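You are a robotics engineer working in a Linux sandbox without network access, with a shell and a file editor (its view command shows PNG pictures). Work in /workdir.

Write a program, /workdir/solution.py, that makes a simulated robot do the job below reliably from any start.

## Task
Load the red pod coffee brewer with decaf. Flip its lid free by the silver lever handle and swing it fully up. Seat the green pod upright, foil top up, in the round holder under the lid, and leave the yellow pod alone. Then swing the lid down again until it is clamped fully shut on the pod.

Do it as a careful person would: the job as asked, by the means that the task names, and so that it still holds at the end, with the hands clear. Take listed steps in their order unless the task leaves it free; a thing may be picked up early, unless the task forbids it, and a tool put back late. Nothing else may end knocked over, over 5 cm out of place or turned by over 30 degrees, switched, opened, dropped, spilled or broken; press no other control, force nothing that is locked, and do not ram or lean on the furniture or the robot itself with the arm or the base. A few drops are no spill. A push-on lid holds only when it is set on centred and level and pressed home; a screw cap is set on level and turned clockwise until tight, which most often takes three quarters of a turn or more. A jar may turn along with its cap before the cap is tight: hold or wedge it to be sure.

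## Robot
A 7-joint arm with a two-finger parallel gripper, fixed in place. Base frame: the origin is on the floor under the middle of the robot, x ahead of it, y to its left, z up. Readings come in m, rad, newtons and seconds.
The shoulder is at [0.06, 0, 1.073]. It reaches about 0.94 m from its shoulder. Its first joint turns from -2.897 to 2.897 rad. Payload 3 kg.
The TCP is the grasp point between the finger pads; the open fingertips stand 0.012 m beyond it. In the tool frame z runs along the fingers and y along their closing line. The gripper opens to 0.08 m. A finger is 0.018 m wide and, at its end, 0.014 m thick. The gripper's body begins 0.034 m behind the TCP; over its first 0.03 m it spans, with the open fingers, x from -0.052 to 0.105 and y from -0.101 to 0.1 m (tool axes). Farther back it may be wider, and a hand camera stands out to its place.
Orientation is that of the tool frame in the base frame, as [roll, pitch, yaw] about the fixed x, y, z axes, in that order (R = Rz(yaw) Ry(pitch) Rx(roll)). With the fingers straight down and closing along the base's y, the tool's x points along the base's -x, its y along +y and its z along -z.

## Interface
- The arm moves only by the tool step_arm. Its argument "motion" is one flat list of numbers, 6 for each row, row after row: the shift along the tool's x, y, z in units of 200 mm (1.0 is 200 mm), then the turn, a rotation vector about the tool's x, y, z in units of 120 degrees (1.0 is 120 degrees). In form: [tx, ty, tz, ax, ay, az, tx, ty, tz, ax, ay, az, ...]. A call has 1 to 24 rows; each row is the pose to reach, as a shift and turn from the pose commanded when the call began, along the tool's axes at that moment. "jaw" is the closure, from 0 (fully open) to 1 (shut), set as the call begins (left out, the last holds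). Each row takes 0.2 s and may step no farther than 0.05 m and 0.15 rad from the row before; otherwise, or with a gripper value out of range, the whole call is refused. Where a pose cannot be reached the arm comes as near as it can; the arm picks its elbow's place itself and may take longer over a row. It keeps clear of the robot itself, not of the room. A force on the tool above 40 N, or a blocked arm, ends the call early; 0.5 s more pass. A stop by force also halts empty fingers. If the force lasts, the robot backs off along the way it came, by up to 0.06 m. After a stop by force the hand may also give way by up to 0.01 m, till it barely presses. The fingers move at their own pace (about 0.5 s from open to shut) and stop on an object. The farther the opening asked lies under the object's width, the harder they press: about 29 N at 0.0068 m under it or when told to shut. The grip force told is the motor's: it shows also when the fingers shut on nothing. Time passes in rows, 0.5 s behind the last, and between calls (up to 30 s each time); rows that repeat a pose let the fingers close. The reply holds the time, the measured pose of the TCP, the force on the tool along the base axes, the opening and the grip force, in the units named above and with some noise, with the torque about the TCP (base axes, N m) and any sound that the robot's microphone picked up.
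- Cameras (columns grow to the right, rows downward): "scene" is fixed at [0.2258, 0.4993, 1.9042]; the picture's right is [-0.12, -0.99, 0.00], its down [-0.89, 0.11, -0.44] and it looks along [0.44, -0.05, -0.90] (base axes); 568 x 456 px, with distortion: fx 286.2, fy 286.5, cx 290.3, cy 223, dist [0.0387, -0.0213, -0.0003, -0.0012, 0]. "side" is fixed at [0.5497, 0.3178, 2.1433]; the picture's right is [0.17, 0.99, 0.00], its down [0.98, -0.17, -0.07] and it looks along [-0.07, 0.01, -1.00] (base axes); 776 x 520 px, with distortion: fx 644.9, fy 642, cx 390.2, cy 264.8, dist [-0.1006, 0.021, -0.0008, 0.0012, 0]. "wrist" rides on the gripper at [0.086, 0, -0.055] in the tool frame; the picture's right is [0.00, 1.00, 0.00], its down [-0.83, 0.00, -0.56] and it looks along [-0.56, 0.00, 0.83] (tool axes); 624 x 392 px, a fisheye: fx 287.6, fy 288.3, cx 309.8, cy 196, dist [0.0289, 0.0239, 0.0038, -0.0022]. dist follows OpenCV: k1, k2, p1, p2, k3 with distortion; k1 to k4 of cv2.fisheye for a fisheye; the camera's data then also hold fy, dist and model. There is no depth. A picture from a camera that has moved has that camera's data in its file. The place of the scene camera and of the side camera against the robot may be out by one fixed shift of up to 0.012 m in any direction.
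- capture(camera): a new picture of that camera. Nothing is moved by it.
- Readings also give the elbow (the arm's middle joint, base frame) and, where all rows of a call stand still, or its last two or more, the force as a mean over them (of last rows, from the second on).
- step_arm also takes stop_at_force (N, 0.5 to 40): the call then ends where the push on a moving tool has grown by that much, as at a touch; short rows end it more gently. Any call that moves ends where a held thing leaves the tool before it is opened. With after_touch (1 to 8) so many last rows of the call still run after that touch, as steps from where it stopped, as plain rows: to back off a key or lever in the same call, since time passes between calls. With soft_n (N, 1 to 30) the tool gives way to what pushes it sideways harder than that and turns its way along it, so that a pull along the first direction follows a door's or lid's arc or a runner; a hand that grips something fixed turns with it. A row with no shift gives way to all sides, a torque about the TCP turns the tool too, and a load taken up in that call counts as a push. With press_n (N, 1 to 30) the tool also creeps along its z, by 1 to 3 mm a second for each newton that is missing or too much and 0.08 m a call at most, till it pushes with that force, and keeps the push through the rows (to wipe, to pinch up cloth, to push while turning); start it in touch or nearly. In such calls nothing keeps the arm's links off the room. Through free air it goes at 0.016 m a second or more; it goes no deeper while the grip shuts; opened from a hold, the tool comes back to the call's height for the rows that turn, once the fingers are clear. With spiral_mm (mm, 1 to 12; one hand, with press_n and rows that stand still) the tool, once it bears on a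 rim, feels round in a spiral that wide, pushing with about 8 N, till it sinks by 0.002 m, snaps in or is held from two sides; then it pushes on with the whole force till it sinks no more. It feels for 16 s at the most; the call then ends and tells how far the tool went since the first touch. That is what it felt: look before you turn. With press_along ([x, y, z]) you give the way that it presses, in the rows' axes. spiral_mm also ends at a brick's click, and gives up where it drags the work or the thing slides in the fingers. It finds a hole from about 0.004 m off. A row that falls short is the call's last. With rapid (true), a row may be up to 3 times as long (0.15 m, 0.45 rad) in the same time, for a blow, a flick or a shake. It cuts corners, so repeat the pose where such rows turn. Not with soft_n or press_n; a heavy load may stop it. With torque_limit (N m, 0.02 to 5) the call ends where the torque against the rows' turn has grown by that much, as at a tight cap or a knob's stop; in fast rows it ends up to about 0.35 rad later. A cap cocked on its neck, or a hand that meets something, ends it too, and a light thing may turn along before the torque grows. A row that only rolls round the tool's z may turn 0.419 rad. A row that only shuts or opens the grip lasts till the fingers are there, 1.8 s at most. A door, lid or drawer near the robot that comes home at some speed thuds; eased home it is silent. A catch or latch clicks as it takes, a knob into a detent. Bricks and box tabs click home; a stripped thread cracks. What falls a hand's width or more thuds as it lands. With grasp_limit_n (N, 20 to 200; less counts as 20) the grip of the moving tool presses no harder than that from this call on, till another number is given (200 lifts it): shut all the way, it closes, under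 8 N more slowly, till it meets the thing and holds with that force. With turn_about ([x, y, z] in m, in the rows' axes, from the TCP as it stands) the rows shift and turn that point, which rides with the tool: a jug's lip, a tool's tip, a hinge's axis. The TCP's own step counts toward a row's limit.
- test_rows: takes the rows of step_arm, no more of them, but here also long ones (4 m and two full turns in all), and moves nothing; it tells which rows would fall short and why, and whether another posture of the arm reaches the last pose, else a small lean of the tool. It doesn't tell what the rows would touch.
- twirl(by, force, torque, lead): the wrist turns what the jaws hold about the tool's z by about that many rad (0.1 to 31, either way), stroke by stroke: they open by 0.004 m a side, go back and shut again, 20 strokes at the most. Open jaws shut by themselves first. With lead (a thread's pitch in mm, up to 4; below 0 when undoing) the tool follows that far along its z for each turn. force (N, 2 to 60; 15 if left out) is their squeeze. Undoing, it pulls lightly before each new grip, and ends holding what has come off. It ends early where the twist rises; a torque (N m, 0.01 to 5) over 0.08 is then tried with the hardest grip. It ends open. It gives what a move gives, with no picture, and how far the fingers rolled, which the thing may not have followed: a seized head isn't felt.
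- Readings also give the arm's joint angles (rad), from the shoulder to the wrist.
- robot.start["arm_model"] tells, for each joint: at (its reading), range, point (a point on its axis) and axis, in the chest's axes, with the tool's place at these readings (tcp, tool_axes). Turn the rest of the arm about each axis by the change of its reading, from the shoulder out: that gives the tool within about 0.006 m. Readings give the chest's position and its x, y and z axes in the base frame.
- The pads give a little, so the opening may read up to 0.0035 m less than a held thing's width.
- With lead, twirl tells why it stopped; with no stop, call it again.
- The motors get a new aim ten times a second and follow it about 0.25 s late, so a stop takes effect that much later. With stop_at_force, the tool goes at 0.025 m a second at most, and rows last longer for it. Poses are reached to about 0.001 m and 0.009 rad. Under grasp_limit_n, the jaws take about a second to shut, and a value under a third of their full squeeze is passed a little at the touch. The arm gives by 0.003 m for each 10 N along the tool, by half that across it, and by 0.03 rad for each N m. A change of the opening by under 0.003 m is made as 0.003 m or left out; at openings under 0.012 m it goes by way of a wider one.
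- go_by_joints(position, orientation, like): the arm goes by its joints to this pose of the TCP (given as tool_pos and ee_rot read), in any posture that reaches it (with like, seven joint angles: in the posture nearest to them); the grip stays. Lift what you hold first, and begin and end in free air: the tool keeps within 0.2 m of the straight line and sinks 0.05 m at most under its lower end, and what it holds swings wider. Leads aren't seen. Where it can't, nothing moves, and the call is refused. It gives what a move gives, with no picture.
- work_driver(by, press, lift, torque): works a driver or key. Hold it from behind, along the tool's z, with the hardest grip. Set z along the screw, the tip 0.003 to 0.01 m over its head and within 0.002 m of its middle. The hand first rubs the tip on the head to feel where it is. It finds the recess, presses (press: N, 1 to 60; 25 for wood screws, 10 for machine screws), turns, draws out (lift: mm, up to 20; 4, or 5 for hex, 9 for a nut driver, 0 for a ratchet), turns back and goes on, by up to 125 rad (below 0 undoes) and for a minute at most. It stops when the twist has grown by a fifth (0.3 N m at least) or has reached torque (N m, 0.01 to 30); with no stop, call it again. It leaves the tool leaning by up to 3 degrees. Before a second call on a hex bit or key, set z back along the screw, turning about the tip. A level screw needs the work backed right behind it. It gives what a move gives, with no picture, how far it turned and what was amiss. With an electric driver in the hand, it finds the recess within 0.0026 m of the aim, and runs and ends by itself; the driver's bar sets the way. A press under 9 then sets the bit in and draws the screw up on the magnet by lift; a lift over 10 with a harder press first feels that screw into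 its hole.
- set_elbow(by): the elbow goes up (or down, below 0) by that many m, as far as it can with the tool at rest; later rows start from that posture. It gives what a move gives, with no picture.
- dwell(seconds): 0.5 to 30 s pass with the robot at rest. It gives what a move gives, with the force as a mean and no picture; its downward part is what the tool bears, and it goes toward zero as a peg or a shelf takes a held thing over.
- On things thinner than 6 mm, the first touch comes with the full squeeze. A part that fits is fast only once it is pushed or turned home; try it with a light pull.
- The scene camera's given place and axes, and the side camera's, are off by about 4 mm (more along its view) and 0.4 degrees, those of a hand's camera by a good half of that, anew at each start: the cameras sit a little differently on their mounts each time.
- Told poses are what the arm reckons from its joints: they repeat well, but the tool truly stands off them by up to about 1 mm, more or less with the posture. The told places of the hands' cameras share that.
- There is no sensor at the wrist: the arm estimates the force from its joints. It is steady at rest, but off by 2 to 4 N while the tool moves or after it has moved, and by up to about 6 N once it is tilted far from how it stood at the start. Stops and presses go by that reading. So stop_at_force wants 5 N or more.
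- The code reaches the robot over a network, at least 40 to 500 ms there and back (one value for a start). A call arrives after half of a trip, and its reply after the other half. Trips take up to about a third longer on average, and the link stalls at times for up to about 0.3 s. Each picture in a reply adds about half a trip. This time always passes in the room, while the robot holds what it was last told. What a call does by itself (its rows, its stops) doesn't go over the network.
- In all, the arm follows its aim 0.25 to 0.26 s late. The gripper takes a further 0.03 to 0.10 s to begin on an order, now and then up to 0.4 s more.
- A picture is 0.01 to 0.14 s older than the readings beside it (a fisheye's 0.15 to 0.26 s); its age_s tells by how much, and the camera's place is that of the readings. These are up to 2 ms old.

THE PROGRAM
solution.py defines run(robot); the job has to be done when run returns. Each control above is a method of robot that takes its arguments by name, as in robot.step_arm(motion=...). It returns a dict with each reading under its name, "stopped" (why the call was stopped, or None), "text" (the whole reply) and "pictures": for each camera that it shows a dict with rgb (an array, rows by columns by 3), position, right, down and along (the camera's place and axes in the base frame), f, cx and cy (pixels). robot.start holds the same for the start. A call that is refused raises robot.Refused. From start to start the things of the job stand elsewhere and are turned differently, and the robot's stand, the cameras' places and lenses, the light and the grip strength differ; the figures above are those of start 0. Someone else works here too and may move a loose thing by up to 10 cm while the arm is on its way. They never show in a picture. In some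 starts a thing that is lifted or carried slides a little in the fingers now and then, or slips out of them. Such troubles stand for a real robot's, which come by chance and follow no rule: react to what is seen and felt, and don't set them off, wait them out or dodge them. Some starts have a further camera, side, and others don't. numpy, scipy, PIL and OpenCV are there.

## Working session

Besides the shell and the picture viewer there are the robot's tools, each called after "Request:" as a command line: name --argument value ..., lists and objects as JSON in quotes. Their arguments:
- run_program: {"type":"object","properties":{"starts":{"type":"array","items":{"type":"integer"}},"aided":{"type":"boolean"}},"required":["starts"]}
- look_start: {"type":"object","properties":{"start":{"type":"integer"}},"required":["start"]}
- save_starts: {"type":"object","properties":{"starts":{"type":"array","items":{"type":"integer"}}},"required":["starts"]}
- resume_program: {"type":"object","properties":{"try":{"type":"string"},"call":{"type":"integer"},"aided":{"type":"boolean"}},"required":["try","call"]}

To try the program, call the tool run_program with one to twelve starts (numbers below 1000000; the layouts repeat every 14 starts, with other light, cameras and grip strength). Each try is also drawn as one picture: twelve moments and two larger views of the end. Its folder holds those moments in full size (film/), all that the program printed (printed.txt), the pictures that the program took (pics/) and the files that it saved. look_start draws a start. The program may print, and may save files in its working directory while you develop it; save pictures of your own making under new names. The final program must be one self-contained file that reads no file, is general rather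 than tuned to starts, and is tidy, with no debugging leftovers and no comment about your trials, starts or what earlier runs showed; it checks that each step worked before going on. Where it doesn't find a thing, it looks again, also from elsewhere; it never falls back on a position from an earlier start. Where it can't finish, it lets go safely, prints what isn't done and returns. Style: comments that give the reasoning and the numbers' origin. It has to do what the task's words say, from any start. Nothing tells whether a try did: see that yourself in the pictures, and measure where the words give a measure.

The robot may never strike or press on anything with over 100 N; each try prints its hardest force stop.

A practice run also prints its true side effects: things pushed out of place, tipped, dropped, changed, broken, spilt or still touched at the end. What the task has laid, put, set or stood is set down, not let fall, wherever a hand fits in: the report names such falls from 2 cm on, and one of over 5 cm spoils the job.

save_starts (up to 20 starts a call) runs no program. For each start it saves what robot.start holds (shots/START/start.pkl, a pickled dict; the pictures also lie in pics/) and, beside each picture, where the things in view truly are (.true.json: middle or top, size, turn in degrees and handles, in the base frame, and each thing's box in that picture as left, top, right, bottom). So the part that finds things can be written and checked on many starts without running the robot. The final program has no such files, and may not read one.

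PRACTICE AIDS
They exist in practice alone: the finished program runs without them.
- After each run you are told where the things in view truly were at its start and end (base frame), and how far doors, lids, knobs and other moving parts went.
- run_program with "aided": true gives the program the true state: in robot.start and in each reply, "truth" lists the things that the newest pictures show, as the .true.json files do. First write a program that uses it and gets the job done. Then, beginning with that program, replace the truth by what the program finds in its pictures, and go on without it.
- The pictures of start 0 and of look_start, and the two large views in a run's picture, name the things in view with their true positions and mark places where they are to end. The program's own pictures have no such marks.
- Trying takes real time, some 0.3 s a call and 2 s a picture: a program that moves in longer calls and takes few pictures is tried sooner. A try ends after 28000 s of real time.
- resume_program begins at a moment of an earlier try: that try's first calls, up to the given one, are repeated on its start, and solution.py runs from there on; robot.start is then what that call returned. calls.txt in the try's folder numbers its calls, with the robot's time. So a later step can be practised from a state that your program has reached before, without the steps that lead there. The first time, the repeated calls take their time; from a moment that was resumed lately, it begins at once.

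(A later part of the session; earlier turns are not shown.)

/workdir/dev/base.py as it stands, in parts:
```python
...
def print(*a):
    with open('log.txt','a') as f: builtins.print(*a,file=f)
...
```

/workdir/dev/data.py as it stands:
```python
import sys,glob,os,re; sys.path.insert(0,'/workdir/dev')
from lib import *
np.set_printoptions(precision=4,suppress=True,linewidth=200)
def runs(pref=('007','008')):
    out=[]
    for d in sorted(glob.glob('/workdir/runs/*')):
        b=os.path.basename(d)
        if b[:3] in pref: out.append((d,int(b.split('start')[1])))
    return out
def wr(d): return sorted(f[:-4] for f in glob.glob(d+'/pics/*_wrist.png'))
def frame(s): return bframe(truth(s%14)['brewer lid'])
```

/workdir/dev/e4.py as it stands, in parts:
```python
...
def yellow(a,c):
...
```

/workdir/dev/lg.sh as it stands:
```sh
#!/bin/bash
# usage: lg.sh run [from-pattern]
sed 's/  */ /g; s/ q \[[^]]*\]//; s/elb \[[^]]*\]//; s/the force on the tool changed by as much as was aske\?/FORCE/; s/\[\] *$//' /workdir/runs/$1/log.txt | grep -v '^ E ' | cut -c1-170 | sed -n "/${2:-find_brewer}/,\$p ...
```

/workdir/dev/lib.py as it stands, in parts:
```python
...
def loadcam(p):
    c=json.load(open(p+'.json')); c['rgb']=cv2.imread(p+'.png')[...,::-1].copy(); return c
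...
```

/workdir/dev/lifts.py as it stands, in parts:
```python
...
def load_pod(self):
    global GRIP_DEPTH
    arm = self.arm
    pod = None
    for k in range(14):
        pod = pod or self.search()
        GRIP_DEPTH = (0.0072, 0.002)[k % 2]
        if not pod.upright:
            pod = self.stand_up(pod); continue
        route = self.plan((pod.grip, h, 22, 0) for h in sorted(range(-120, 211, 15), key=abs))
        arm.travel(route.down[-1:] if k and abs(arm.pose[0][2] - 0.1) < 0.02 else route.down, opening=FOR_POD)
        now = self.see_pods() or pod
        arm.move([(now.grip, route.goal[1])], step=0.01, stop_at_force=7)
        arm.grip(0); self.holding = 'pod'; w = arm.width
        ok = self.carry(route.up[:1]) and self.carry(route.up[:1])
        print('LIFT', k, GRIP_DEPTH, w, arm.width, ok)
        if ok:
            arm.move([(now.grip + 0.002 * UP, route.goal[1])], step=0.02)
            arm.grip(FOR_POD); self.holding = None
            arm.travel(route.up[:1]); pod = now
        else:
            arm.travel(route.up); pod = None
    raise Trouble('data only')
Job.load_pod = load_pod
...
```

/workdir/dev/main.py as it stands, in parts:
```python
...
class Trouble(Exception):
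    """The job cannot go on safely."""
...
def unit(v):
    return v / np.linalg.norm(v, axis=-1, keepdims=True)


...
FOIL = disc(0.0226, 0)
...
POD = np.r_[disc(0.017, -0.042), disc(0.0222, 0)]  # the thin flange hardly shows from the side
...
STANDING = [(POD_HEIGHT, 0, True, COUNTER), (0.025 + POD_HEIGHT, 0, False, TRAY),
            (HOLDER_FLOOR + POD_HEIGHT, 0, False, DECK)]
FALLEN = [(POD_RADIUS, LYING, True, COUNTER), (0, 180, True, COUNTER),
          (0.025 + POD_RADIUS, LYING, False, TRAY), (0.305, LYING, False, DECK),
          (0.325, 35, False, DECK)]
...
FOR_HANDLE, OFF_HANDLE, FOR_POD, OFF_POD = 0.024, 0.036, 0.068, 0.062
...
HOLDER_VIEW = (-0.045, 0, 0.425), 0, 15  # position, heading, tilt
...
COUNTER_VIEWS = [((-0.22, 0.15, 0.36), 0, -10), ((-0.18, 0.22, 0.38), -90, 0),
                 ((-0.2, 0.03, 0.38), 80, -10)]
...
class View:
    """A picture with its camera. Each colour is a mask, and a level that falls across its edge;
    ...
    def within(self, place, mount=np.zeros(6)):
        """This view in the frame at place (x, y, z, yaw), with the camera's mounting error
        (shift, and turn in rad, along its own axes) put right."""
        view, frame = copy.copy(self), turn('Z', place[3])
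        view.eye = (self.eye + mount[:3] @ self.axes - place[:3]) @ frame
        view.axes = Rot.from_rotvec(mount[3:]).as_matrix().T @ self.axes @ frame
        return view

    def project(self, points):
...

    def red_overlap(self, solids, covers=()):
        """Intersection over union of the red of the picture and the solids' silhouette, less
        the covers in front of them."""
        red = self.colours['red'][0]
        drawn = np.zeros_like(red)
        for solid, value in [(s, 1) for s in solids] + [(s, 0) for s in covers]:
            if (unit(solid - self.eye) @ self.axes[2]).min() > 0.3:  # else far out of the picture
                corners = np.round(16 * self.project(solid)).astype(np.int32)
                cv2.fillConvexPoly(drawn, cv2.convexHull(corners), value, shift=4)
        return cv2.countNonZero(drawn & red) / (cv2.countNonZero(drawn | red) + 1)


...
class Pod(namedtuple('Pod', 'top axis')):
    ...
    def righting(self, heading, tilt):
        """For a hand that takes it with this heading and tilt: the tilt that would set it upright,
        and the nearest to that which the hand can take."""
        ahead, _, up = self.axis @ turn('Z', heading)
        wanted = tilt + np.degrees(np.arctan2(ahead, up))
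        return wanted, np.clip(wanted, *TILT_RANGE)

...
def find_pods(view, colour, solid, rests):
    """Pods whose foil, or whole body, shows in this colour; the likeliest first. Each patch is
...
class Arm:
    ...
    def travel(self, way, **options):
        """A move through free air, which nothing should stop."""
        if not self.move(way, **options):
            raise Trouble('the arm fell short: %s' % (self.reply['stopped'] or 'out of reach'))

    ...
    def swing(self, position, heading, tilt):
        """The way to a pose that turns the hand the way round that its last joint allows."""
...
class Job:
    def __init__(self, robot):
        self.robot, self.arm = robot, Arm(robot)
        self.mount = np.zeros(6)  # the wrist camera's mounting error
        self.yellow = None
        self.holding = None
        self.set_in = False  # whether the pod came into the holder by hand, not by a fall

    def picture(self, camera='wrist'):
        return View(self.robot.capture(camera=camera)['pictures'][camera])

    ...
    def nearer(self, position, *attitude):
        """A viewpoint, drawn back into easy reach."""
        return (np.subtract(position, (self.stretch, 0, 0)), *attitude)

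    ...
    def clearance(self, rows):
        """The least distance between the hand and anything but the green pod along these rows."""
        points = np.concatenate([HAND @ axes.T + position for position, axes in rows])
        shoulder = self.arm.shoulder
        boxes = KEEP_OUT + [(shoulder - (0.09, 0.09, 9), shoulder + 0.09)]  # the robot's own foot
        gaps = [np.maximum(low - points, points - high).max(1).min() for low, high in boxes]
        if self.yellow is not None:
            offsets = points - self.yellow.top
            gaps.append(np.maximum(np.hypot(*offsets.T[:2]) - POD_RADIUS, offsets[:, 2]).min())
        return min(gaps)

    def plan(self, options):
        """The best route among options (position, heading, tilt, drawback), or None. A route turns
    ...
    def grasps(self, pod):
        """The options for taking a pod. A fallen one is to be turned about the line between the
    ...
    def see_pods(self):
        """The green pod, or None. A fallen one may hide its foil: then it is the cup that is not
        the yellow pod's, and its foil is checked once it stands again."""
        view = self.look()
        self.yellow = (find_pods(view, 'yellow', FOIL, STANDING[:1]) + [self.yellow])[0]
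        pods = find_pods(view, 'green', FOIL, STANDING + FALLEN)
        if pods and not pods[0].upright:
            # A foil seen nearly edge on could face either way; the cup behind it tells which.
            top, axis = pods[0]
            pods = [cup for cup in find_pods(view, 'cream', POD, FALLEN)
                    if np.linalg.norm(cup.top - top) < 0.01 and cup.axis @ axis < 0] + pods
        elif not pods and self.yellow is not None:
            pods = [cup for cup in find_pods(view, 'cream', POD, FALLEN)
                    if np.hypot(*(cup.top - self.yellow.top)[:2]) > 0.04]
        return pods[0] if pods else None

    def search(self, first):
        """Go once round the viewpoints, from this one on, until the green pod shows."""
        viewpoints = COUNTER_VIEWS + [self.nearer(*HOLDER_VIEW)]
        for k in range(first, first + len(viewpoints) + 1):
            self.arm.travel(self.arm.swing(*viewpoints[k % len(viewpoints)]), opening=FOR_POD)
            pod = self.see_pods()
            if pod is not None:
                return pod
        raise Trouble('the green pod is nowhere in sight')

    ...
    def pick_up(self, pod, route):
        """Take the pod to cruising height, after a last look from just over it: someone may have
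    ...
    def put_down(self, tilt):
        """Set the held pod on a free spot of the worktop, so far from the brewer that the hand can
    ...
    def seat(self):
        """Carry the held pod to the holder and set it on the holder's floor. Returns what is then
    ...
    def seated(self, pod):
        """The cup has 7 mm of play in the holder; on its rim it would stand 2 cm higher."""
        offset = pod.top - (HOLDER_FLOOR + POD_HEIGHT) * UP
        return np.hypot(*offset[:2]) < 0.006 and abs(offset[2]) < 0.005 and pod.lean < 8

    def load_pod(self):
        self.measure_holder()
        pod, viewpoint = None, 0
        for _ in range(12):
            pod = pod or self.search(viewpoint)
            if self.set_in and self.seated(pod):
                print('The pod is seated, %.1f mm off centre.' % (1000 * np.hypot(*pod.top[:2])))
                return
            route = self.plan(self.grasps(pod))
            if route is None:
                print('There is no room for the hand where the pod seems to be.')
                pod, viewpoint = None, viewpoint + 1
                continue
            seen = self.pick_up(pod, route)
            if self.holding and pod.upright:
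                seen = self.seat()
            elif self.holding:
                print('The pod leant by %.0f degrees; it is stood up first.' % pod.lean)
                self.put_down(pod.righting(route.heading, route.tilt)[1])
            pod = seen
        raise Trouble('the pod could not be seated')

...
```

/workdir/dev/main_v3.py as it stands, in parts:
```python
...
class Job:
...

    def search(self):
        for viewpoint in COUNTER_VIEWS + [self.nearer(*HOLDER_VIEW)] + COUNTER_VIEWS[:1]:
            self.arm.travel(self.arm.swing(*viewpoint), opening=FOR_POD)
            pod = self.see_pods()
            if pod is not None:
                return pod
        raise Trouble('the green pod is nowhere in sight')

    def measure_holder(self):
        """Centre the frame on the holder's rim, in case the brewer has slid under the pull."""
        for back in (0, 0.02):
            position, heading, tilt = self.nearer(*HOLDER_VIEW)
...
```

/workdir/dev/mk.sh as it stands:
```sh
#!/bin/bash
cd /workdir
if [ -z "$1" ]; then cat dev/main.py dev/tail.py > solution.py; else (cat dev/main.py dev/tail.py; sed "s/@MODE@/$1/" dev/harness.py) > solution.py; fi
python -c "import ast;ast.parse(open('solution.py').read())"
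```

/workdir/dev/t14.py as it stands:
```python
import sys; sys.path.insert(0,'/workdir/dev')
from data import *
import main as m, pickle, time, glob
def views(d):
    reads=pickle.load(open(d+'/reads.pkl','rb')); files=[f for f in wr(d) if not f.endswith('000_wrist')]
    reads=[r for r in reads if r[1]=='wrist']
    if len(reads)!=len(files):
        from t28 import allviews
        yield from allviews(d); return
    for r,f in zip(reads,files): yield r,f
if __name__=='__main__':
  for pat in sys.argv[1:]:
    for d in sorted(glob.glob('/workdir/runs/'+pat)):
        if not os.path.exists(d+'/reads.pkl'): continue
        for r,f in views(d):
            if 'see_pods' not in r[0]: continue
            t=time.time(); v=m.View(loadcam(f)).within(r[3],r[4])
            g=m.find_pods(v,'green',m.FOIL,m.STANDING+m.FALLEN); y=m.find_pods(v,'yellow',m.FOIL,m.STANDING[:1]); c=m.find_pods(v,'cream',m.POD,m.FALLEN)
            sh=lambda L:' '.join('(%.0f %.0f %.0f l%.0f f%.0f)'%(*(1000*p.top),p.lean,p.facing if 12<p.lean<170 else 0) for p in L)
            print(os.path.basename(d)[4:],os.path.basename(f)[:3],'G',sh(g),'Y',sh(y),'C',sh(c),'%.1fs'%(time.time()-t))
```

```bash
cd /workdir; ls runs | tail -4; grep -n "(-0.24, 0.15)" dev/main.py; dev/lg.sh 030_start6 'grip.put_down' | cut -c1-150 | head -60; python dev/t14.py 030_start6
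```

```text
029_start2
029_start5
030_start0
030_start6
864:                 for x, y in ((-0.24, 0.15), (-0.17, 0.2), (-0.24, 0.08))]
grip/put_down t=130.3 p [-0.2398 0.1495 0.0149] F [ 0.8 0.4 -0.3] w 0.0678  
put_down/put_down t=134.6 p [-0.2403 0.1518 0.3596] F [ 0.5 0.9 -1.7] w 0.0678  
search/load_pod t=137.2 p [-0.2202 0.1499 0.3612] F [-0.4 0.8 1.2] w 0.0678  
 FIT find_pods yellow [-0.2368 0.2937 0.041 0. 0. 0. ] -> [-0.2366 0.2943 0.041 0.0027 -0.001 0.0003] [1.]
 FIT find_pods cream [-0.242 0.1497 0. 0. 0. 0. ] -> [-0.2409 0.1499 0.0001 0.0023 0.0103 0.0082] [1.]
 FIT find_pods cream [-0.2212 0.1497 0.0235 0. 0. 0. ] -> [-0.2205 0.1495 0.0235 0. -0.0008 -0.0076] [0.5]
 FIT find_pods cream [-0.2194 0.2857 0.0235 0. 0. 0. ] -> [-0.2138 0.2941 0.0235 0.0023 0.0036 0.3396] [0.5]
 FIT find_pods cream [-0.2342 0.2999 0. 0. 0. 0. ] -> [-0.2333 0.3005 -0. 0.0034 -0.0024 0.011 ] [0.44]
 PLAN [-0.2409 0.1499 0.0235] 437.4128768635999 -40 room 0.0085
pick_up/load_pod t=145.1 p [-0.2417 0.1517 0.0882] F [ 0.8 -0.2 1.8] w 0.0678  
 FIT find_pods cream [-0.2549 0.2121 0.0235 0. 0. 0. ] -> [-0.2573 0.2152 0.0235 0. 0.0004 -0.1109] [0.2]
 FIT find_pods cream [-0.3481 0.0176 0.0235 0. 0. 0. ] -> [-0.3515 0.0136 0.0235 -0. -0.0001 0.0506] [0.09]
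 FIT find_pods cream [-0.235 0.2062 0. 0. 0. 0. ] -> [-0.2332 0.2145 0. -0.0008 0.0019 -0.0553] [0.44]
 FIT find_pods cream [-0.3652 0.0081 0. 0. 0. 0. ] -> [-0.3655 0.0061 0. -0.0007 -0.0008 0.0018] [0.05]
pick_up/load_pod t=148.3 p [-0.2406 0.1496 0.3602] F [-0.9 -2.3 2. ] w 0.0678  
search/load_pod t=151.7 p [-0.2198 0.1507 0.3595] F [-0.1 -0.1 0.5] w 0.0678  
 FIT find_pods yellow [-0.2367 0.2933 0.041 0. 0. 0. ] -> [-0.2368 0.2942 0.041 0.0023 -0.0009 0.0003] [1.]
 FIT find_pods cream [-0.2349 0.2142 0. 0. 0. 0. ] -> [-0.234 0.2154 0.0001 -0.0041 0.0058 0.0066] [0.98]
 FIT find_pods cream [-0.2148 0.2198 0.0235 0. 0. 0. ] -> [-0.215 0.218 0.0235 0.0001 0.0004 -0.0678] [0.55]
 FIT find_pods cream [-0.2194 0.2853 0.0235 0. 0. 0. ] -> [-0.214 0.2936 0.0235 0.0022 0.0037 0.3303] [0.47]
 FIT find_pods cream [-0.2342 0.2995 0. 0. 0. 0. ] -> [-0.2329 0.3 -0. 0.0026 -0.0025 0.0067] [0.41]
 PLAN [-0.2339 0.2154 0.0235] -54.242701265087476 -40 room 0.0085
pick_up/load_pod t=159.0 p [-0.2346 0.2148 0.0886] F [ 0. -0.6 1.8] w 0.0678  
 FIT find_pods yellow [-0.2367 0.2937 0.041 0. 0. 0. ] -> [-0.2365 0.2946 0.0414 0.0083 -0.0012 0.0008] [1.]
 FIT find_pods cream [-0.2335 0.2176 0. 0. 0. 0. ] -> [-0.2337 0.2178 0.0003 0.0083 0.0112 0.0323] [0.91]
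 FIT find_pods cream [-0.2203 0.2863 0.0235 0. 0. 0. ] -> [-0.2176 0.2883 0.0234 0.0002 0.0003 0.1557] [0.31]
 FIT find_pods cream [-0.2187 0.2028 0.0235 0. 0. 0. ] -> [-0.2179 0.2039 0.0234 -0.0031 -0.0036 0.0594] [0.23]
 FIT find_pods cream [-0.2351 0.3005 0. 0. 0. 0. ] -> [-0.234 0.2999 0. -0.0014 -0.0004 -0.0035] [0.23]
pick_up/load_pod t=162.9 p [-0.2339 0.218 0.0237] F [0.1 1.1 2.1] w 0.0678  
grip/pick_up t=165.3 p [-0.2339 0.218 0.0238] F [-0. 1.1 2.1] w 0.0426  
carry/pick_up t=166.8 p [-0.234 0.2144 0.0885] F [-0.1 -0.4 -0.2] w 0.0426  
carry/pick_up t=168.0 p [-0.2336 0.2163 0.0886] F [0.6 0.7 1.4] w 0.0426  
carry/pick_up t=170.0 p [-0.2343 0.2158 0.2205] F [ 0.4 -0.1 2.5] w 0.0176  stopped in row 6: the held thing left the tool; the commanded pose is ['he
grip/carry t=171.4 p [-0.2341 0.2155 0.2203] F [0.4 0. 2.3] w 0.0  
carry/pick_up t=173.2 p [-0.234 0.2157 0.3607] F [-1.3 0.4 0.6] w 0.0675  
search/load_pod t=176.2 p [-0.22 0.15 0.359] F [-0.5 -0.5 1.5] w 0.0675  
 FIT find_pods yellow [-0.2371 0.2923 0.041 0. 0. 0. ] -> [-0.2368 0.2942 0.041 0.0025 -0.0011 0.0005] [0.98]
 FIT find_pods cream [0.0105 0.363 0.0235 0. 0. 0. ] -> [ 0.0196 0.3663 0.0235 0.0003 -0.001 0.0221] [0.5]
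search/load_pod t=180.2 p [-0.1805 0.2199 0.3807] F [0.1 0. 1. ] w 0.0675  
 FIT find_pods yellow [-0.2359 0.2933 0.041 0. 0. 0. ] -> [-0.2357 0.2953 0.0411 -0.0002 0.0015 0. ] [0.98]
search/load_pod t=185.8 p [-0.1984 0.0458 0.38 ] F [ 0.4 -1.5 2. ] w 0.0675  
search/load_pod t=187.2 p [-0.2005 0.03 0.38 ] F [1.7 0.3 1.1] w 0.0675  
 FIT find_pods yellow [-0.2348 0.2846 0.041 0. 0. 0. ] -> [-0.2354 0.2938 0.041 0.0034 -0.0003 0.0837] [0.89]
search/load_pod t=190.7 p [-0.0499 0.0004 0.4252] F [ 1.9 -1.1 -0.6] w 0.0675  
search/load_pod t=193.2 p [-0.2207 0.1498 0.3604] F [ 0.6 -0.3 0.7] w 0.0675  
 FIT find_pods yellow [-0.2371 0.2925 0.041 0. 0. 0. ] -> [-0.2366 0.2943 0.041 0.0027 -0.0012 0.0002] [1.]
 FIT find_pods cream [0.0087 0.3685 0.0235 0. 0. 0. ] -> [ 0.0176 0.3675 0.0235 0.0002 -0.0001 -0.2077] [0.53]
 PLAN [0.0166 0.3674 0.0235] 3.0950972522152163 5 room 0.0033
pick_up/load_pod t=200.3 p [0.0164 0.3682 0.0896] F [-0.1 -0.4 0.3] w 0.0675  
 FIT find_pods cream [0.0456 0.3847 0.0235 0. 0. 0. ] -> [ 0.0467 0.381 0.0235 0.0003 -0.0002 -0.0977] [0.23]
 FIT find_pods cream [ 0.0247 0.3792 -0. 0. 0. 0. ] -> [ 0.0299 0.3782 0. 0.006 0.001 -0.0358] [0.17]
pick_up/load_pod t=204.4 p [-0.1688 0.3683 0.3606] F [-0.1 1.4 1.2] w 0.0675  
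search/load_pod t=206.8 p [-0.2209 0.1499 0.36 ] F [-0.4 1.3 2.7] w 0.0675  
 FIT find_pods yellow [-0.2371 0.2923 0.041 0. 0. 0. ] -> [-0.2366 0.2942 0.041 0.0027 -0.0012 0.0005] [0.98]
 FIT find_pods cream [0.0097 0.3636 0.0235 0. 0. 0. ] -> [ 0.0196 0.3672 0.0235 -0.0002 -0.0002 0.0395] [0.53]
 PLAN [0.0186 0.3671 0.0235] 2.263532919745907 5 room 0.0016
pick_up/load_pod t=213.9 p [0.0191 0.3679 0.0879] F [-0.6 -1.1 0. ] w 0.0675  
pick_up/load_pod t=218.0 p [-0.1708 0.3673 0.3608] F [-0.9 -0.8 0.4] w 0.0675  
search/load_pod t=220.4 p [-0.2197 0.1498 0.3595] F [-0.1 -0.2 0.6] w 0.0675  
 FIT find_pods yellow [-0.2374 0.2924 0.041 0. 0. 0. ] -> [-0.237 0.2941 0.0411 0.0035 -0.0012 0.0004] [1.]
start6 033 G (-70 201 41 l0 f0) Y (-237 295 41 l0 f0) C (-48 207 23 l80 f21) (-64 202 -0 l180 f0) 0.2s
start6 035 G (-71 202 41 l0 f0) Y  C  0.1s
start6 055 G  Y (-237 294 41 l0 f0) C (-147 139 23 l80 f78) 0.2s
start6 059 G (-146 139 24 l80 f79) Y (-235 294 41 l0 f0) C (-146 140 23 l80 f78) 0.2s
start6 080 G  Y (-237 294 41 l0 f0) C (-241 150 0 l179 f0) 0.2s
start6 083 G  Y  C  0.1s
start6 086 G  Y (-237 294 41 l0 f0) C (-234 215 0 l180 f0) (-215 218 24 l80 f11) 0.2s
start6 089 G  Y (-237 295 41 l0 f0) C (-234 218 0 l179 f0) 0.2s
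start6 099 G  Y (-237 294 41 l0 f0) C  0.1s
start6 102 G  Y (-236 295 41 l0 f0) C  0.1s
start6 105 G  Y (-235 294 41 l0 f0) C  0.1s
start6 108 G  Y  C  0.0s
start6 110 G  Y (-237 294 41 l0 f0) C (18 367 23 l80 f3) 0.1s
start6 112 G  Y  C  0.1s
start6 116 G  Y (-237 294 41 l0 f0) C (20 367 24 l80 f2) 0.1s
start6 118 G  Y  C  0.0s
start6 122 G  Y (-237 294 41 l0 f0) C (23 368 23 l80 f8) 0.1s
start6 124 G  Y  C  0.0s
start6 128 G  Y (-236 294 41 l0 f0) C (21 365 23 l80 f1) 0.1s
start6 130 G  Y  C  0.0s
start6 134 G  Y (-237 294 41 l0 f0) C (22 367 23 l80 f2) 0.1s
start6 136 G  Y  C  0.1s
start6 140 G  Y (-237 294 41 l0 f0) C  0.1s
start6 142 G  Y (-236 296 41 l0 f0) C  0.1s
start6 145 G  Y (-235 294 41 l0 f0) C  0.1s
start6 148 G  Y  C  0.0s
start6 150 G  Y (-237 294 41 l0 f0) C (18 367 24 l80 f1) 0.1s
start6 152 G  Y  C  0.1s
start6 156 G  Y (-237 294 41 l0 f0) C (20 366 23 l80 f0) 0.1s
start6 158 G  Y  C  0.1s
start6 162 G  Y (-237 294 41 l0 f0) C (19 367 23 l80 f4) 0.1s
start6 164 G  Y  C  0.1s
```

View /workdir/runs/030_start6/film.png

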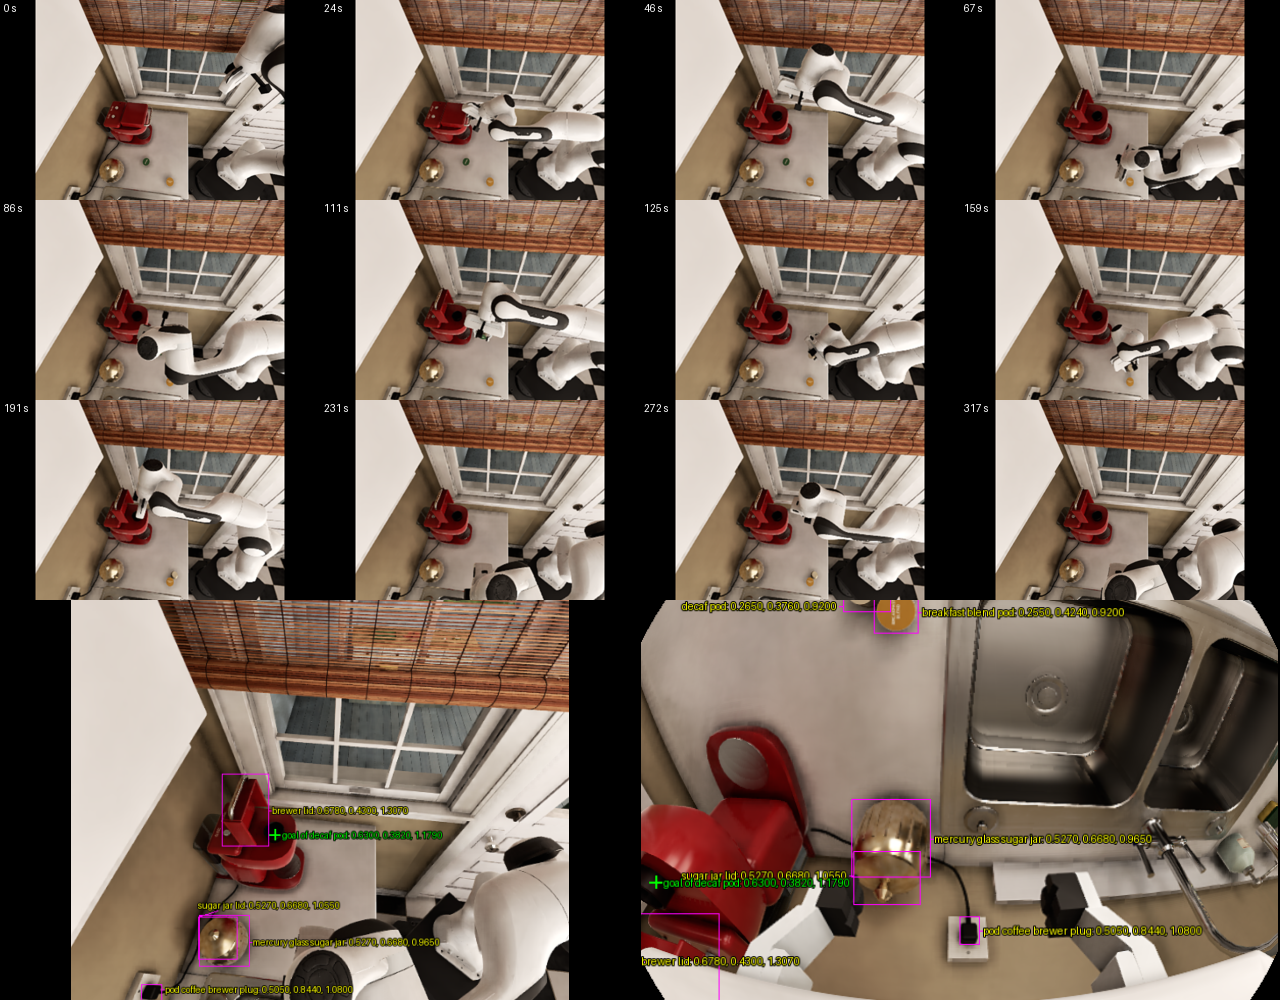

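```bash
cd /workdir; cat > dev/t39.py <<'EOF'
import sys; sys.path.insert(0,'/workdir/dev')
from t14 import *
import cv2
d='/workdir/runs/'+sys.argv[1]; out=[]
for r,f in views(d):
    if os.path.basename(f)[:3] in sys.argv[2:]:
        c=loadcam(f); v=m.View(c).within(r[3],r[4])
        u=v.project(np.array([-0.25,0.27,0.02]))[0].astype(int); x0=int(np.clip(u[0]-60,0,504)); y0=int(np.clip(u[1]-60,0,272))
        im=c['rgb'][y0:y0+120,x0:x0+120,::-1]; mk=np.dstack([v.colours[k][0]*255 for k in('cream','green','yellow')])[y0:y0+120,x0:x0+120]
        out.append(cv2.resize(np.vstack([im,mk]),None,fx=3,fy=3,interpolation=cv2.INTER_NEAREST))
cv2.imwrite('/workdir/dev/o.png',np.hstack(out))
EOF
python dev/t39.py 030_start6 099 102 105
```

```text
(no output)
```

View /workdir/dev/o.png

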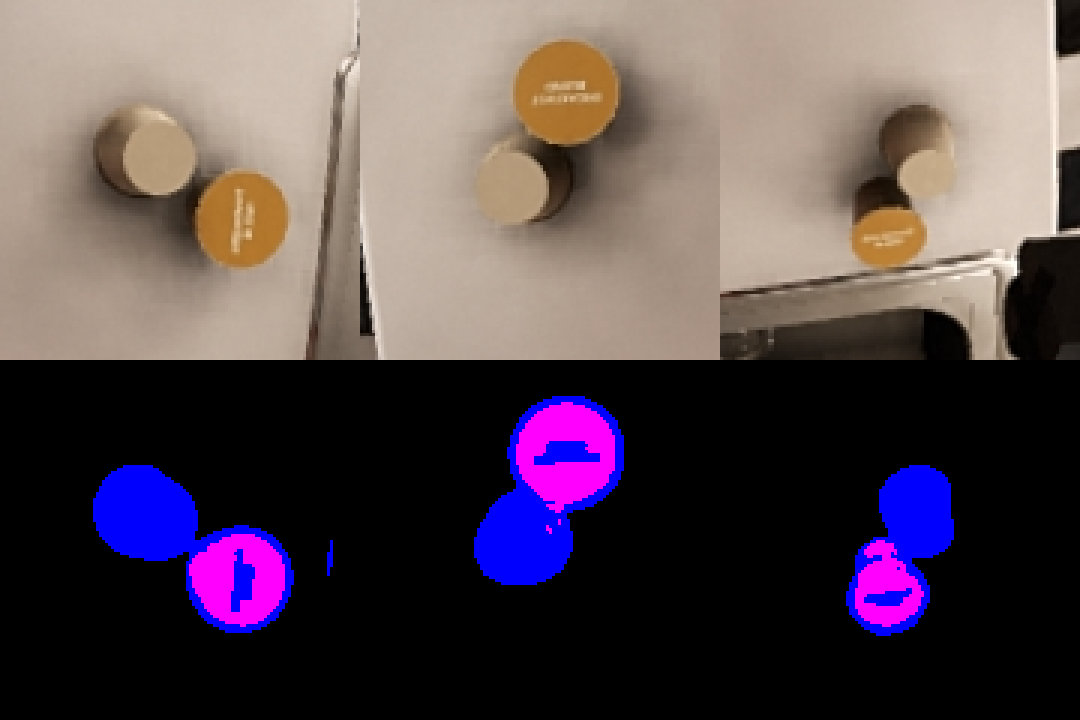

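```bash
cd /workdir; cp dev/main.py dev/main_v4.py; python - <<'EOF'
p='dev/main.py'; s=open(p).read()
def rep(a,b):
    global s
    assert s.count(a)==1,(s.count(a),a); s=s.replace(a,b)
rep('''    def red_overlap(self, solids, covers=()):
''','''    def paint(self, mask, solid, value):
        """Fill the silhouette of a convex solid, unless it lies far out of the picture."""
        if (unit(solid - self.eye) @ self.axes[2]).min() > 0.3:
            corners = np.round(16 * self.project(solid)).astype(np.int32)
            cv2.fillConvexPoly(mask, cv2.convexHull(corners), value, shift=4)

    def red_overlap(self, solids, covers=()):
''')
rep('''            if (unit(solid - self.eye) @ self.axes[2]).min() > 0.3:  # else far out of the picture
                corners = np.round(16 * self.project(solid)).astype(np.int32)
                cv2.fillConvexPoly(drawn, cv2.convexHull(corners), value, shift=4)
''','''            self.paint(drawn, solid, value)
''')
rep('''        pods = find_pods(view, 'green', FOIL, STANDING + FALLEN)
''','''        if self.yellow is not None:
            # Struck out, with a margin for blur, it cannot merge with a cup that lies against it.
            view.paint(view.colours['cream'][0], 1.15 * POD + self.yellow.top, 0)
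        pods = find_pods(view, 'green', FOIL, STANDING + FALLEN)
''')
open(p,'w').write(s)
EOF
cat > dev/t40.py <<'EOF'
import sys; sys.path.insert(0,'/workdir/dev')
from t14 import *
import types
fit0=m.fit_outlines; rec=[]
def fit(*a):
    x,s=fit0(*a); rec.append((x[:3].copy(),s[0])); return x,s
m.fit_outlines=fit
for pat in sys.argv[1:]:
  for d in sorted(glob.glob('/workdir/runs/'+pat)):
    if not os.path.exists(d+'/reads.pkl'): continue
    j=object.__new__(m.Job); j.yellow=None; line=[]
    try: V=list(views(d))
    except Exception as e: continue
    for r,f in V:
        if 'see_pods' not in r[0]: continue
        v=m.View(loadcam(f)).within(r[3],r[4]); j.look=lambda: v; rec.clear()
        p=j.see_pods()
        if p is None: line.append('%s:-'%os.path.basename(f)[:3]); continue
        sh=[s for x,s in rec if np.allclose(x,p.top)][0]
        green=bool(m.find_pods(v,'green',m.FOIL,m.STANDING+m.FALLEN))
        if not green or sh<0.7: line.append('%s:%s(%.0f,%.0f,%.0f l%.0f)%.2f'%(os.path.basename(f)[:3],'G' if green else 'C',*(1000*p.top),p.lean,sh))
    if line: print(os.path.basename(d),' '.join(line),flush=True)
EOF
(python dev/t40.py '01[5-9]*' '02[0-2]*' > /tmp/a.txt & python dev/t40.py '02[3-9]*' '03*' > /tmp/b.txt; wait); cat /tmp/a.txt /tmp/b.txt | cut -c1-600
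```

```text
015_start12 093:- 093:- 093:-
016_start1 070:C(-166,207,24 l80)0.88 073:C(-165,208,23 l80)0.64 106:- 108:-
016_start12 063:C(-126,77,23 l79)0.95
016_start7 068:C(-189,69,23 l79)0.94
016_start9 059:C(-131,206,23 l79)0.94
017_start13 082:C(-147,249,23 l80)0.98 085:C(-146,248,23 l80)0.92 112:C(-111,303,23 l80)0.80 114:C(-110,303,23 l79)0.59 118:C(-111,303,23 l80)0.72 120:C(-110,304,23 l80)0.59 124:C(-111,303,23 l80)0.69 126:C(-111,304,23 l80)0.64
017_start5 049:C(-8,104,23 l80)1.00
017_start8 051:C(-188,164,23 l80)1.00 055:C(-187,164,23 l80)0.97
018_start1 143:C(-290,87,23 l80)1.00 147:C(-290,88,23 l80)0.98 174:C(-220,-10,23 l80)1.00
019_start13 100:C(-257,232,23 l80)0.98
020_start10 039:- 066:G(-16,15,334 l9)0.62
020_start3 054:G(-9,-9,331 l12)0.53
020_start6 051:C(12,-4,325 l36)0.88
021_start1 072:- 075:-
022_start4 054:C(11,8,324 l42)0.66 057:C(12,9,323 l42)0.81
023_start8 065:C(13,-5,323 l41)0.77 067:C(13,-5,324 l37)0.75
025_start12 063:C(-128,68,23 l79)0.91 079:C(-92,46,23 l80)0.95 081:- 093:C(-92,46,23 l80)0.94 095:-
025_start2 059:C(-163,172,23 l80)0.98
025_start5 059:C(-214,138,23 l79)0.97
026_start11 059:C(-170,87,23 l80)0.97 071:C(-176,83,23 l79)0.95
026_start12 072:C(-132,65,23 l79)0.94
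026_start3 061:C(-234,83,23 l79)0.89 072:C(-232,86,23 l79)0.89
026_start6 055:C(-147,146,23 l80)1.00 058:C(-146,147,23 l79)0.77
027_start0 055:C(-187,151,24 l80)1.00 058:C(-187,151,23 l81)0.84 080:C(-170,112,23 l80)0.80
027_start12 061:C(-127,67,23 l80)0.98 082:C(-171,116,23 l79)0.81
027_start6 058:C(-152,124,23 l81)0.77 079:C(-169,123,23 l79)0.89
028_start0 055:C(-202,157,24 l80)1.00 058:C(-203,157,23 l80)0.73 075:C(-166,199,0 l180)1.00 079:C(-165,198,0 l180)0.70 098:C(-155,90,23 l80)1.00 100:C(-155,90,23 l80)0.95 116:C(-150,100,24 l80)1.00 118:C(-150,101,23 l80)0.94 134:C(-156,99,24 l80)1.00 136:C(-156,99,23 l80)0.94 151:C(-151,102,24 l80)1.00 153:C(-151,102,23 l80)0.94 168:C(-155,103,24 l80)1.00 170:C(-155,103,23 l80)0.95 185:C(-149,93,24 l80)1.00 187:C(-150,93,23 l80)0.91 202:C(-154,96,24 l80)1.00 204:C(-154,97,23 l80)0.95 218:C(-148,87,23 l80)1.00 220:C(-149,87,23 l80)0.94 235:C(-157,113,24 l80)1.00 237:C(-157,112,23 l79)0.89
028_start6 055:C(-147,147,23 l80)1.00 079:C(-170,102,0 l180)1.00 082:C(-169,100,0 l180)0.81 099:C(-148,103,24 l80)1.00 102:C(-148,103,23 l80)0.81 117:C(-146,96,24 l80)1.00 120:C(-146,97,23 l80)0.83 135:C(-154,103,24 l80)0.97 137:C(-154,102,23 l80)0.84 147:C(-244,44,0 l180)1.00 150:C(-244,42,0 l179)0.88 166:C(-151,103,23 l80)1.00 168:C(-152,103,23 l80)0.84 183:C(-156,91,24 l80)1.00 185:C(-156,91,23 l80)0.86 195:C(-96,55,24 l80)1.00 197:C(-95,56,23 l80)0.80 211:C(-169,103,24 l80)1.00 214:C(-169,103,23 l80)0.89 228:C(-153,89,23 l80)0.98 230:C(-153,89,23 l80)0.86
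030_start0 062:C(-196,164,24 l80)0.98 065:C(-196,164,23 l80)0.81 082:C(-243,149,0 l180)1.00 085:C(-244,147,0 l180)0.86 102:C(-223,85,24 l80)1.00 105:C(-223,85,23 l80)0.97
030_start6 055:C(-147,139,23 l80)1.00 080:C(-241,150,0 l179)1.00 083:- 086:C(-234,215,0 l180)0.98 089:C(-234,218,0 l179)0.91 099:C(-264,252,0 l180)0.94 102:C(-262,254,0 l180)0.70 105:C(-259,232,23 l80)0.97 108:- 110:C(-263,252,0 l180)0.98 112:- 116:C(-264,252,0 l180)0.98 118:- 122:C(-264,251,0 l180)0.95 124:- 128:C(-264,251,0 l180)0.95 130:- 134:C(-263,252,0 l180)0.95 136:- 140:C(-264,252,0 l180)0.98 142:C(-262,254,0 l180)0.69 145:C(-262,251,-0 l180)0.95 148:- 150:C(-264,252,0 l180)1.00 152:- 156:C(-264,252,0 l180)1.00 158:- 162:C(-264,252,0 l180)0.95 164:-
```

```bash
cd /workdir; python - <<'EOF'
p='dev/main.py'; s=open(p).read()
def rep(a,b):
    global s
    assert s.count(a)==1,(s.count(a),a); s=s.replace(a,b)
rep('''    def search(self, first):
        """Go once round the viewpoints, from this one on, until the green pod shows."""
        viewpoints = COUNTER_VIEWS + [self.nearer(*HOLDER_VIEW)]
        for k in range(first, first + len(viewpoints) + 1):
            self.arm.travel(self.arm.swing(*viewpoints[k % len(viewpoints)]), opening=FOR_POD)
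            pod = self.see_pods()
            if pod is not None:
                return pod
''','''    def search(self):
        """Go once round the viewpoints, until the green pod shows."""
        viewpoints = COUNTER_VIEWS + [self.nearer(*HOLDER_VIEW)]
        for _ in range(len(viewpoints) + 1):
            viewpoint = viewpoints[self.misses % len(viewpoints)]
            self.arm.travel(self.arm.swing(*viewpoint), opening=FOR_POD)
            pod = self.see_pods()
            if pod is not None:
                return pod
            self.misses += 1
''')
rep('''        self.holding = None
        self.set_in = False  #''','''        self.misses = 0  # looks for the pod that led to nothing: each moves the viewpoint on
        self.holding = None
        self.set_in = False  #''')
a=s.index('        pod, viewpoint = None, 0'); b=s.index("        raise Trouble('the pod could not be seated')")
s=s[:a]+'''        pod = None
        for _ in range(12):
            pod = pod or self.search()
            if self.set_in and self.seated(pod):
                print('The pod is seated, %.1f mm off centre.' % (1000 * np.hypot(*pod.top[:2])))
                return
            route, seen = self.plan(self.grasps(pod)), None
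            if route is None:
                print('There is no room for the hand where the pod seems to be.')
            else:
                seen = self.pick_up(pod, route)
            if not self.holding:
                self.misses += seen is None
            elif pod.upright:
                seen = self.seat()
            else:
                print('The pod leant by %.0f degrees; it is stood up first.' % pod.lean)
                self.put_down(pod.righting(route.heading, route.tilt)[1])
            pod = seen
'''+s[b:]
open(p,'w').write(s)
EOF
awk 'length>100{print FILENAME":"FNR": "length}' dev/main.py; python -m pyflakes dev/main.py 2>&1 | head; dev/mk.sh invert
```

```text
python3.13: No module named pyflakes
```

Request:
run_program --starts '[6,9]' --aided true

```text
start 6: the program ran to its end; ended at 282 s after 125 calls; force stops 0; side effects: none; picture: runs/031_start6/film.png
truly, at the start (base frame, m): brewer lid middle [0.625, 0.378, 1.213], turned to -0.0 degrees (shut 0.0, open 95.0); decaf pod middle [0.439, 0.476, 0.92], turned 115.0 degrees; back window lock middle [0.631, -0.001, 1.573], turned to 0.0 degrees (shut 0.0, open 100.0); back window middle [0.638, 0.005, 1.315], slid to 0.0 (shut 0.0, open 0.36)
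truly, at the end (base frame, m): brewer lid middle [0.625, 0.378, 1.213], turned to -0.0 degrees (shut 0.0, open 95.0); decaf pod middle [0.631, 0.384, 1.201], turned -54.0 degrees; back window middle [0.638, 0.005, 1.315], slid to 0.0 (shut 0.0, open 0.36); small cup button middle [0.702, 0.497, 1.214], slid to -0.0 (shut 0.0, open 0.004); large cup button middle [0.745, 0.455, 1.214], slid to -0.0 (shut 0.0, open 0.004); back window lock middle [0.631, -0.001, 1.573], turned to 0.0 degrees (shut 0.0, open 100.0); pod coffee brewer middle [0.696, 0.448, 1.055], turned -45.0 degrees
truly, parts that move: brewer lid turns from 0 (shut) to 95 (open) degrees: -0 at the start, -0 to 95 on the way, -0 at the end; back window lock turns from 0 (shut) to 100 (open) degrees: 0 at the start, 0 to 0 on the way, 0 at the end; back window slides from 0 (shut) to 360 (open) mm: 0 at the start, 0 to 0 on the way, 0 at the end; small cup button slides from 0 (shut) to 4 (open) mm: -0 at the start, -0 to -0 on the way, -0 at the end; large cup button slides from 0 (shut) to 4 (open) mm: -0 at the start, -0 to -0 on the way, -0 at the end
The lid is up, at 94.5 degrees.
HARNESS tip at [-0.1517  0.1137  0.05  ] 78.26275315518183
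The pod leant by 80 degrees; it is stood up first.
HARNESS invert
The pod leant by 179 degrees; it is stood up first.
The pod leant by 80 degrees; it is stood up first.
The pod has slid by 5 mm in the fingers.
The pod is seated, 0.6 mm off centre.
The lid is shut, at 0.6 degrees.
The brewer is loaded with the decaf pod and shut.

start 9: the program ran to its end; ended at 282 s after 122 calls; force stops 0; side effects: none; picture: runs/031_start9/film.png
truly, at the start (base frame, m): brewer lid middle [0.59, 0.343, 1.213], turned to -0.0 degrees (shut 0.0, open 95.0); decaf pod middle [0.426, 0.344, 0.92], turned 21.0 degrees
truly, at the end (base frame, m): brewer lid middle [0.59, 0.342, 1.213], turned to -0.0 degrees (shut 0.0, open 95.0); decaf pod middle [0.595, 0.346, 1.201], turned 163.0 degrees; large cup button middle [0.709, 0.419, 1.214], slid to -0.0 (shut 0.0, open 0.004); small cup button middle [0.667, 0.462, 1.214], slid to -0.0 (shut 0.0, open 0.004); back window middle [0.603, -0.03, 1.315], slid to 0.0 (shut 0.0, open 0.36); pod coffee brewer middle [0.66, 0.413, 1.055], turned -45.0 degrees
truly, parts that move: brewer lid turns from 0 (shut) to 95 (open) degrees: -0 at the start, -0 to 95 on the way, -0 at the end; back window slides from 0 (shut) to 360 (open) mm: 0 at the start, 0 to 0 on the way, 0 at the end; small cup button slides from 0 (shut) to 4 (open) mm: -0 at the start, -0 to -0 on the way, -0 at the end; large cup button slides from 0 (shut) to 4 (open) mm: -0 at the start, -0 to -0 on the way, -0 at the end
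The lid is up, at 95.3 degrees.
HARNESS tip at [-0.1171  0.1807  0.05  ] 113.09057938026143
The pod leant by 80 degrees; it is stood up first.
HARNESS invert
The pod leant by 179 degrees; it is stood up first.
The pod leant by 80 degrees; it is stood up first.
The pod is seated, 1.2 mm off centre.
The lid is shut, at -0.3 degrees.
The brewer is loaded with the decaf pod and shut.
```

```bash
cd /workdir; cp dev/main.py solution.py; python - <<'EOF'
import ast,re
s=open('solution.py').read(); t=ast.parse(s)
names=set()
for n in ast.walk(t):
    if isinstance(n,(ast.FunctionDef,ast.ClassDef)): names.add(n.name)
    if isinstance(n,ast.Name) and isinstance(n.ctx,ast.Store): names.add(n.id)
    if isinstance(n,ast.Attribute) and isinstance(n.ctx,ast.Store): names.add(n.attr)
print('used once:',[n for n in names if len(re.findall(r'\b%s\b'%re.escape(n),s))<2])
print(re.findall(r'.*(?:open\(|truth|HARNESS|pickle|trial|start \d|earlier run).*',s))
EOF
wc -l solution.py
```

```text
used once: ['run']
[]
984 solution.py
```

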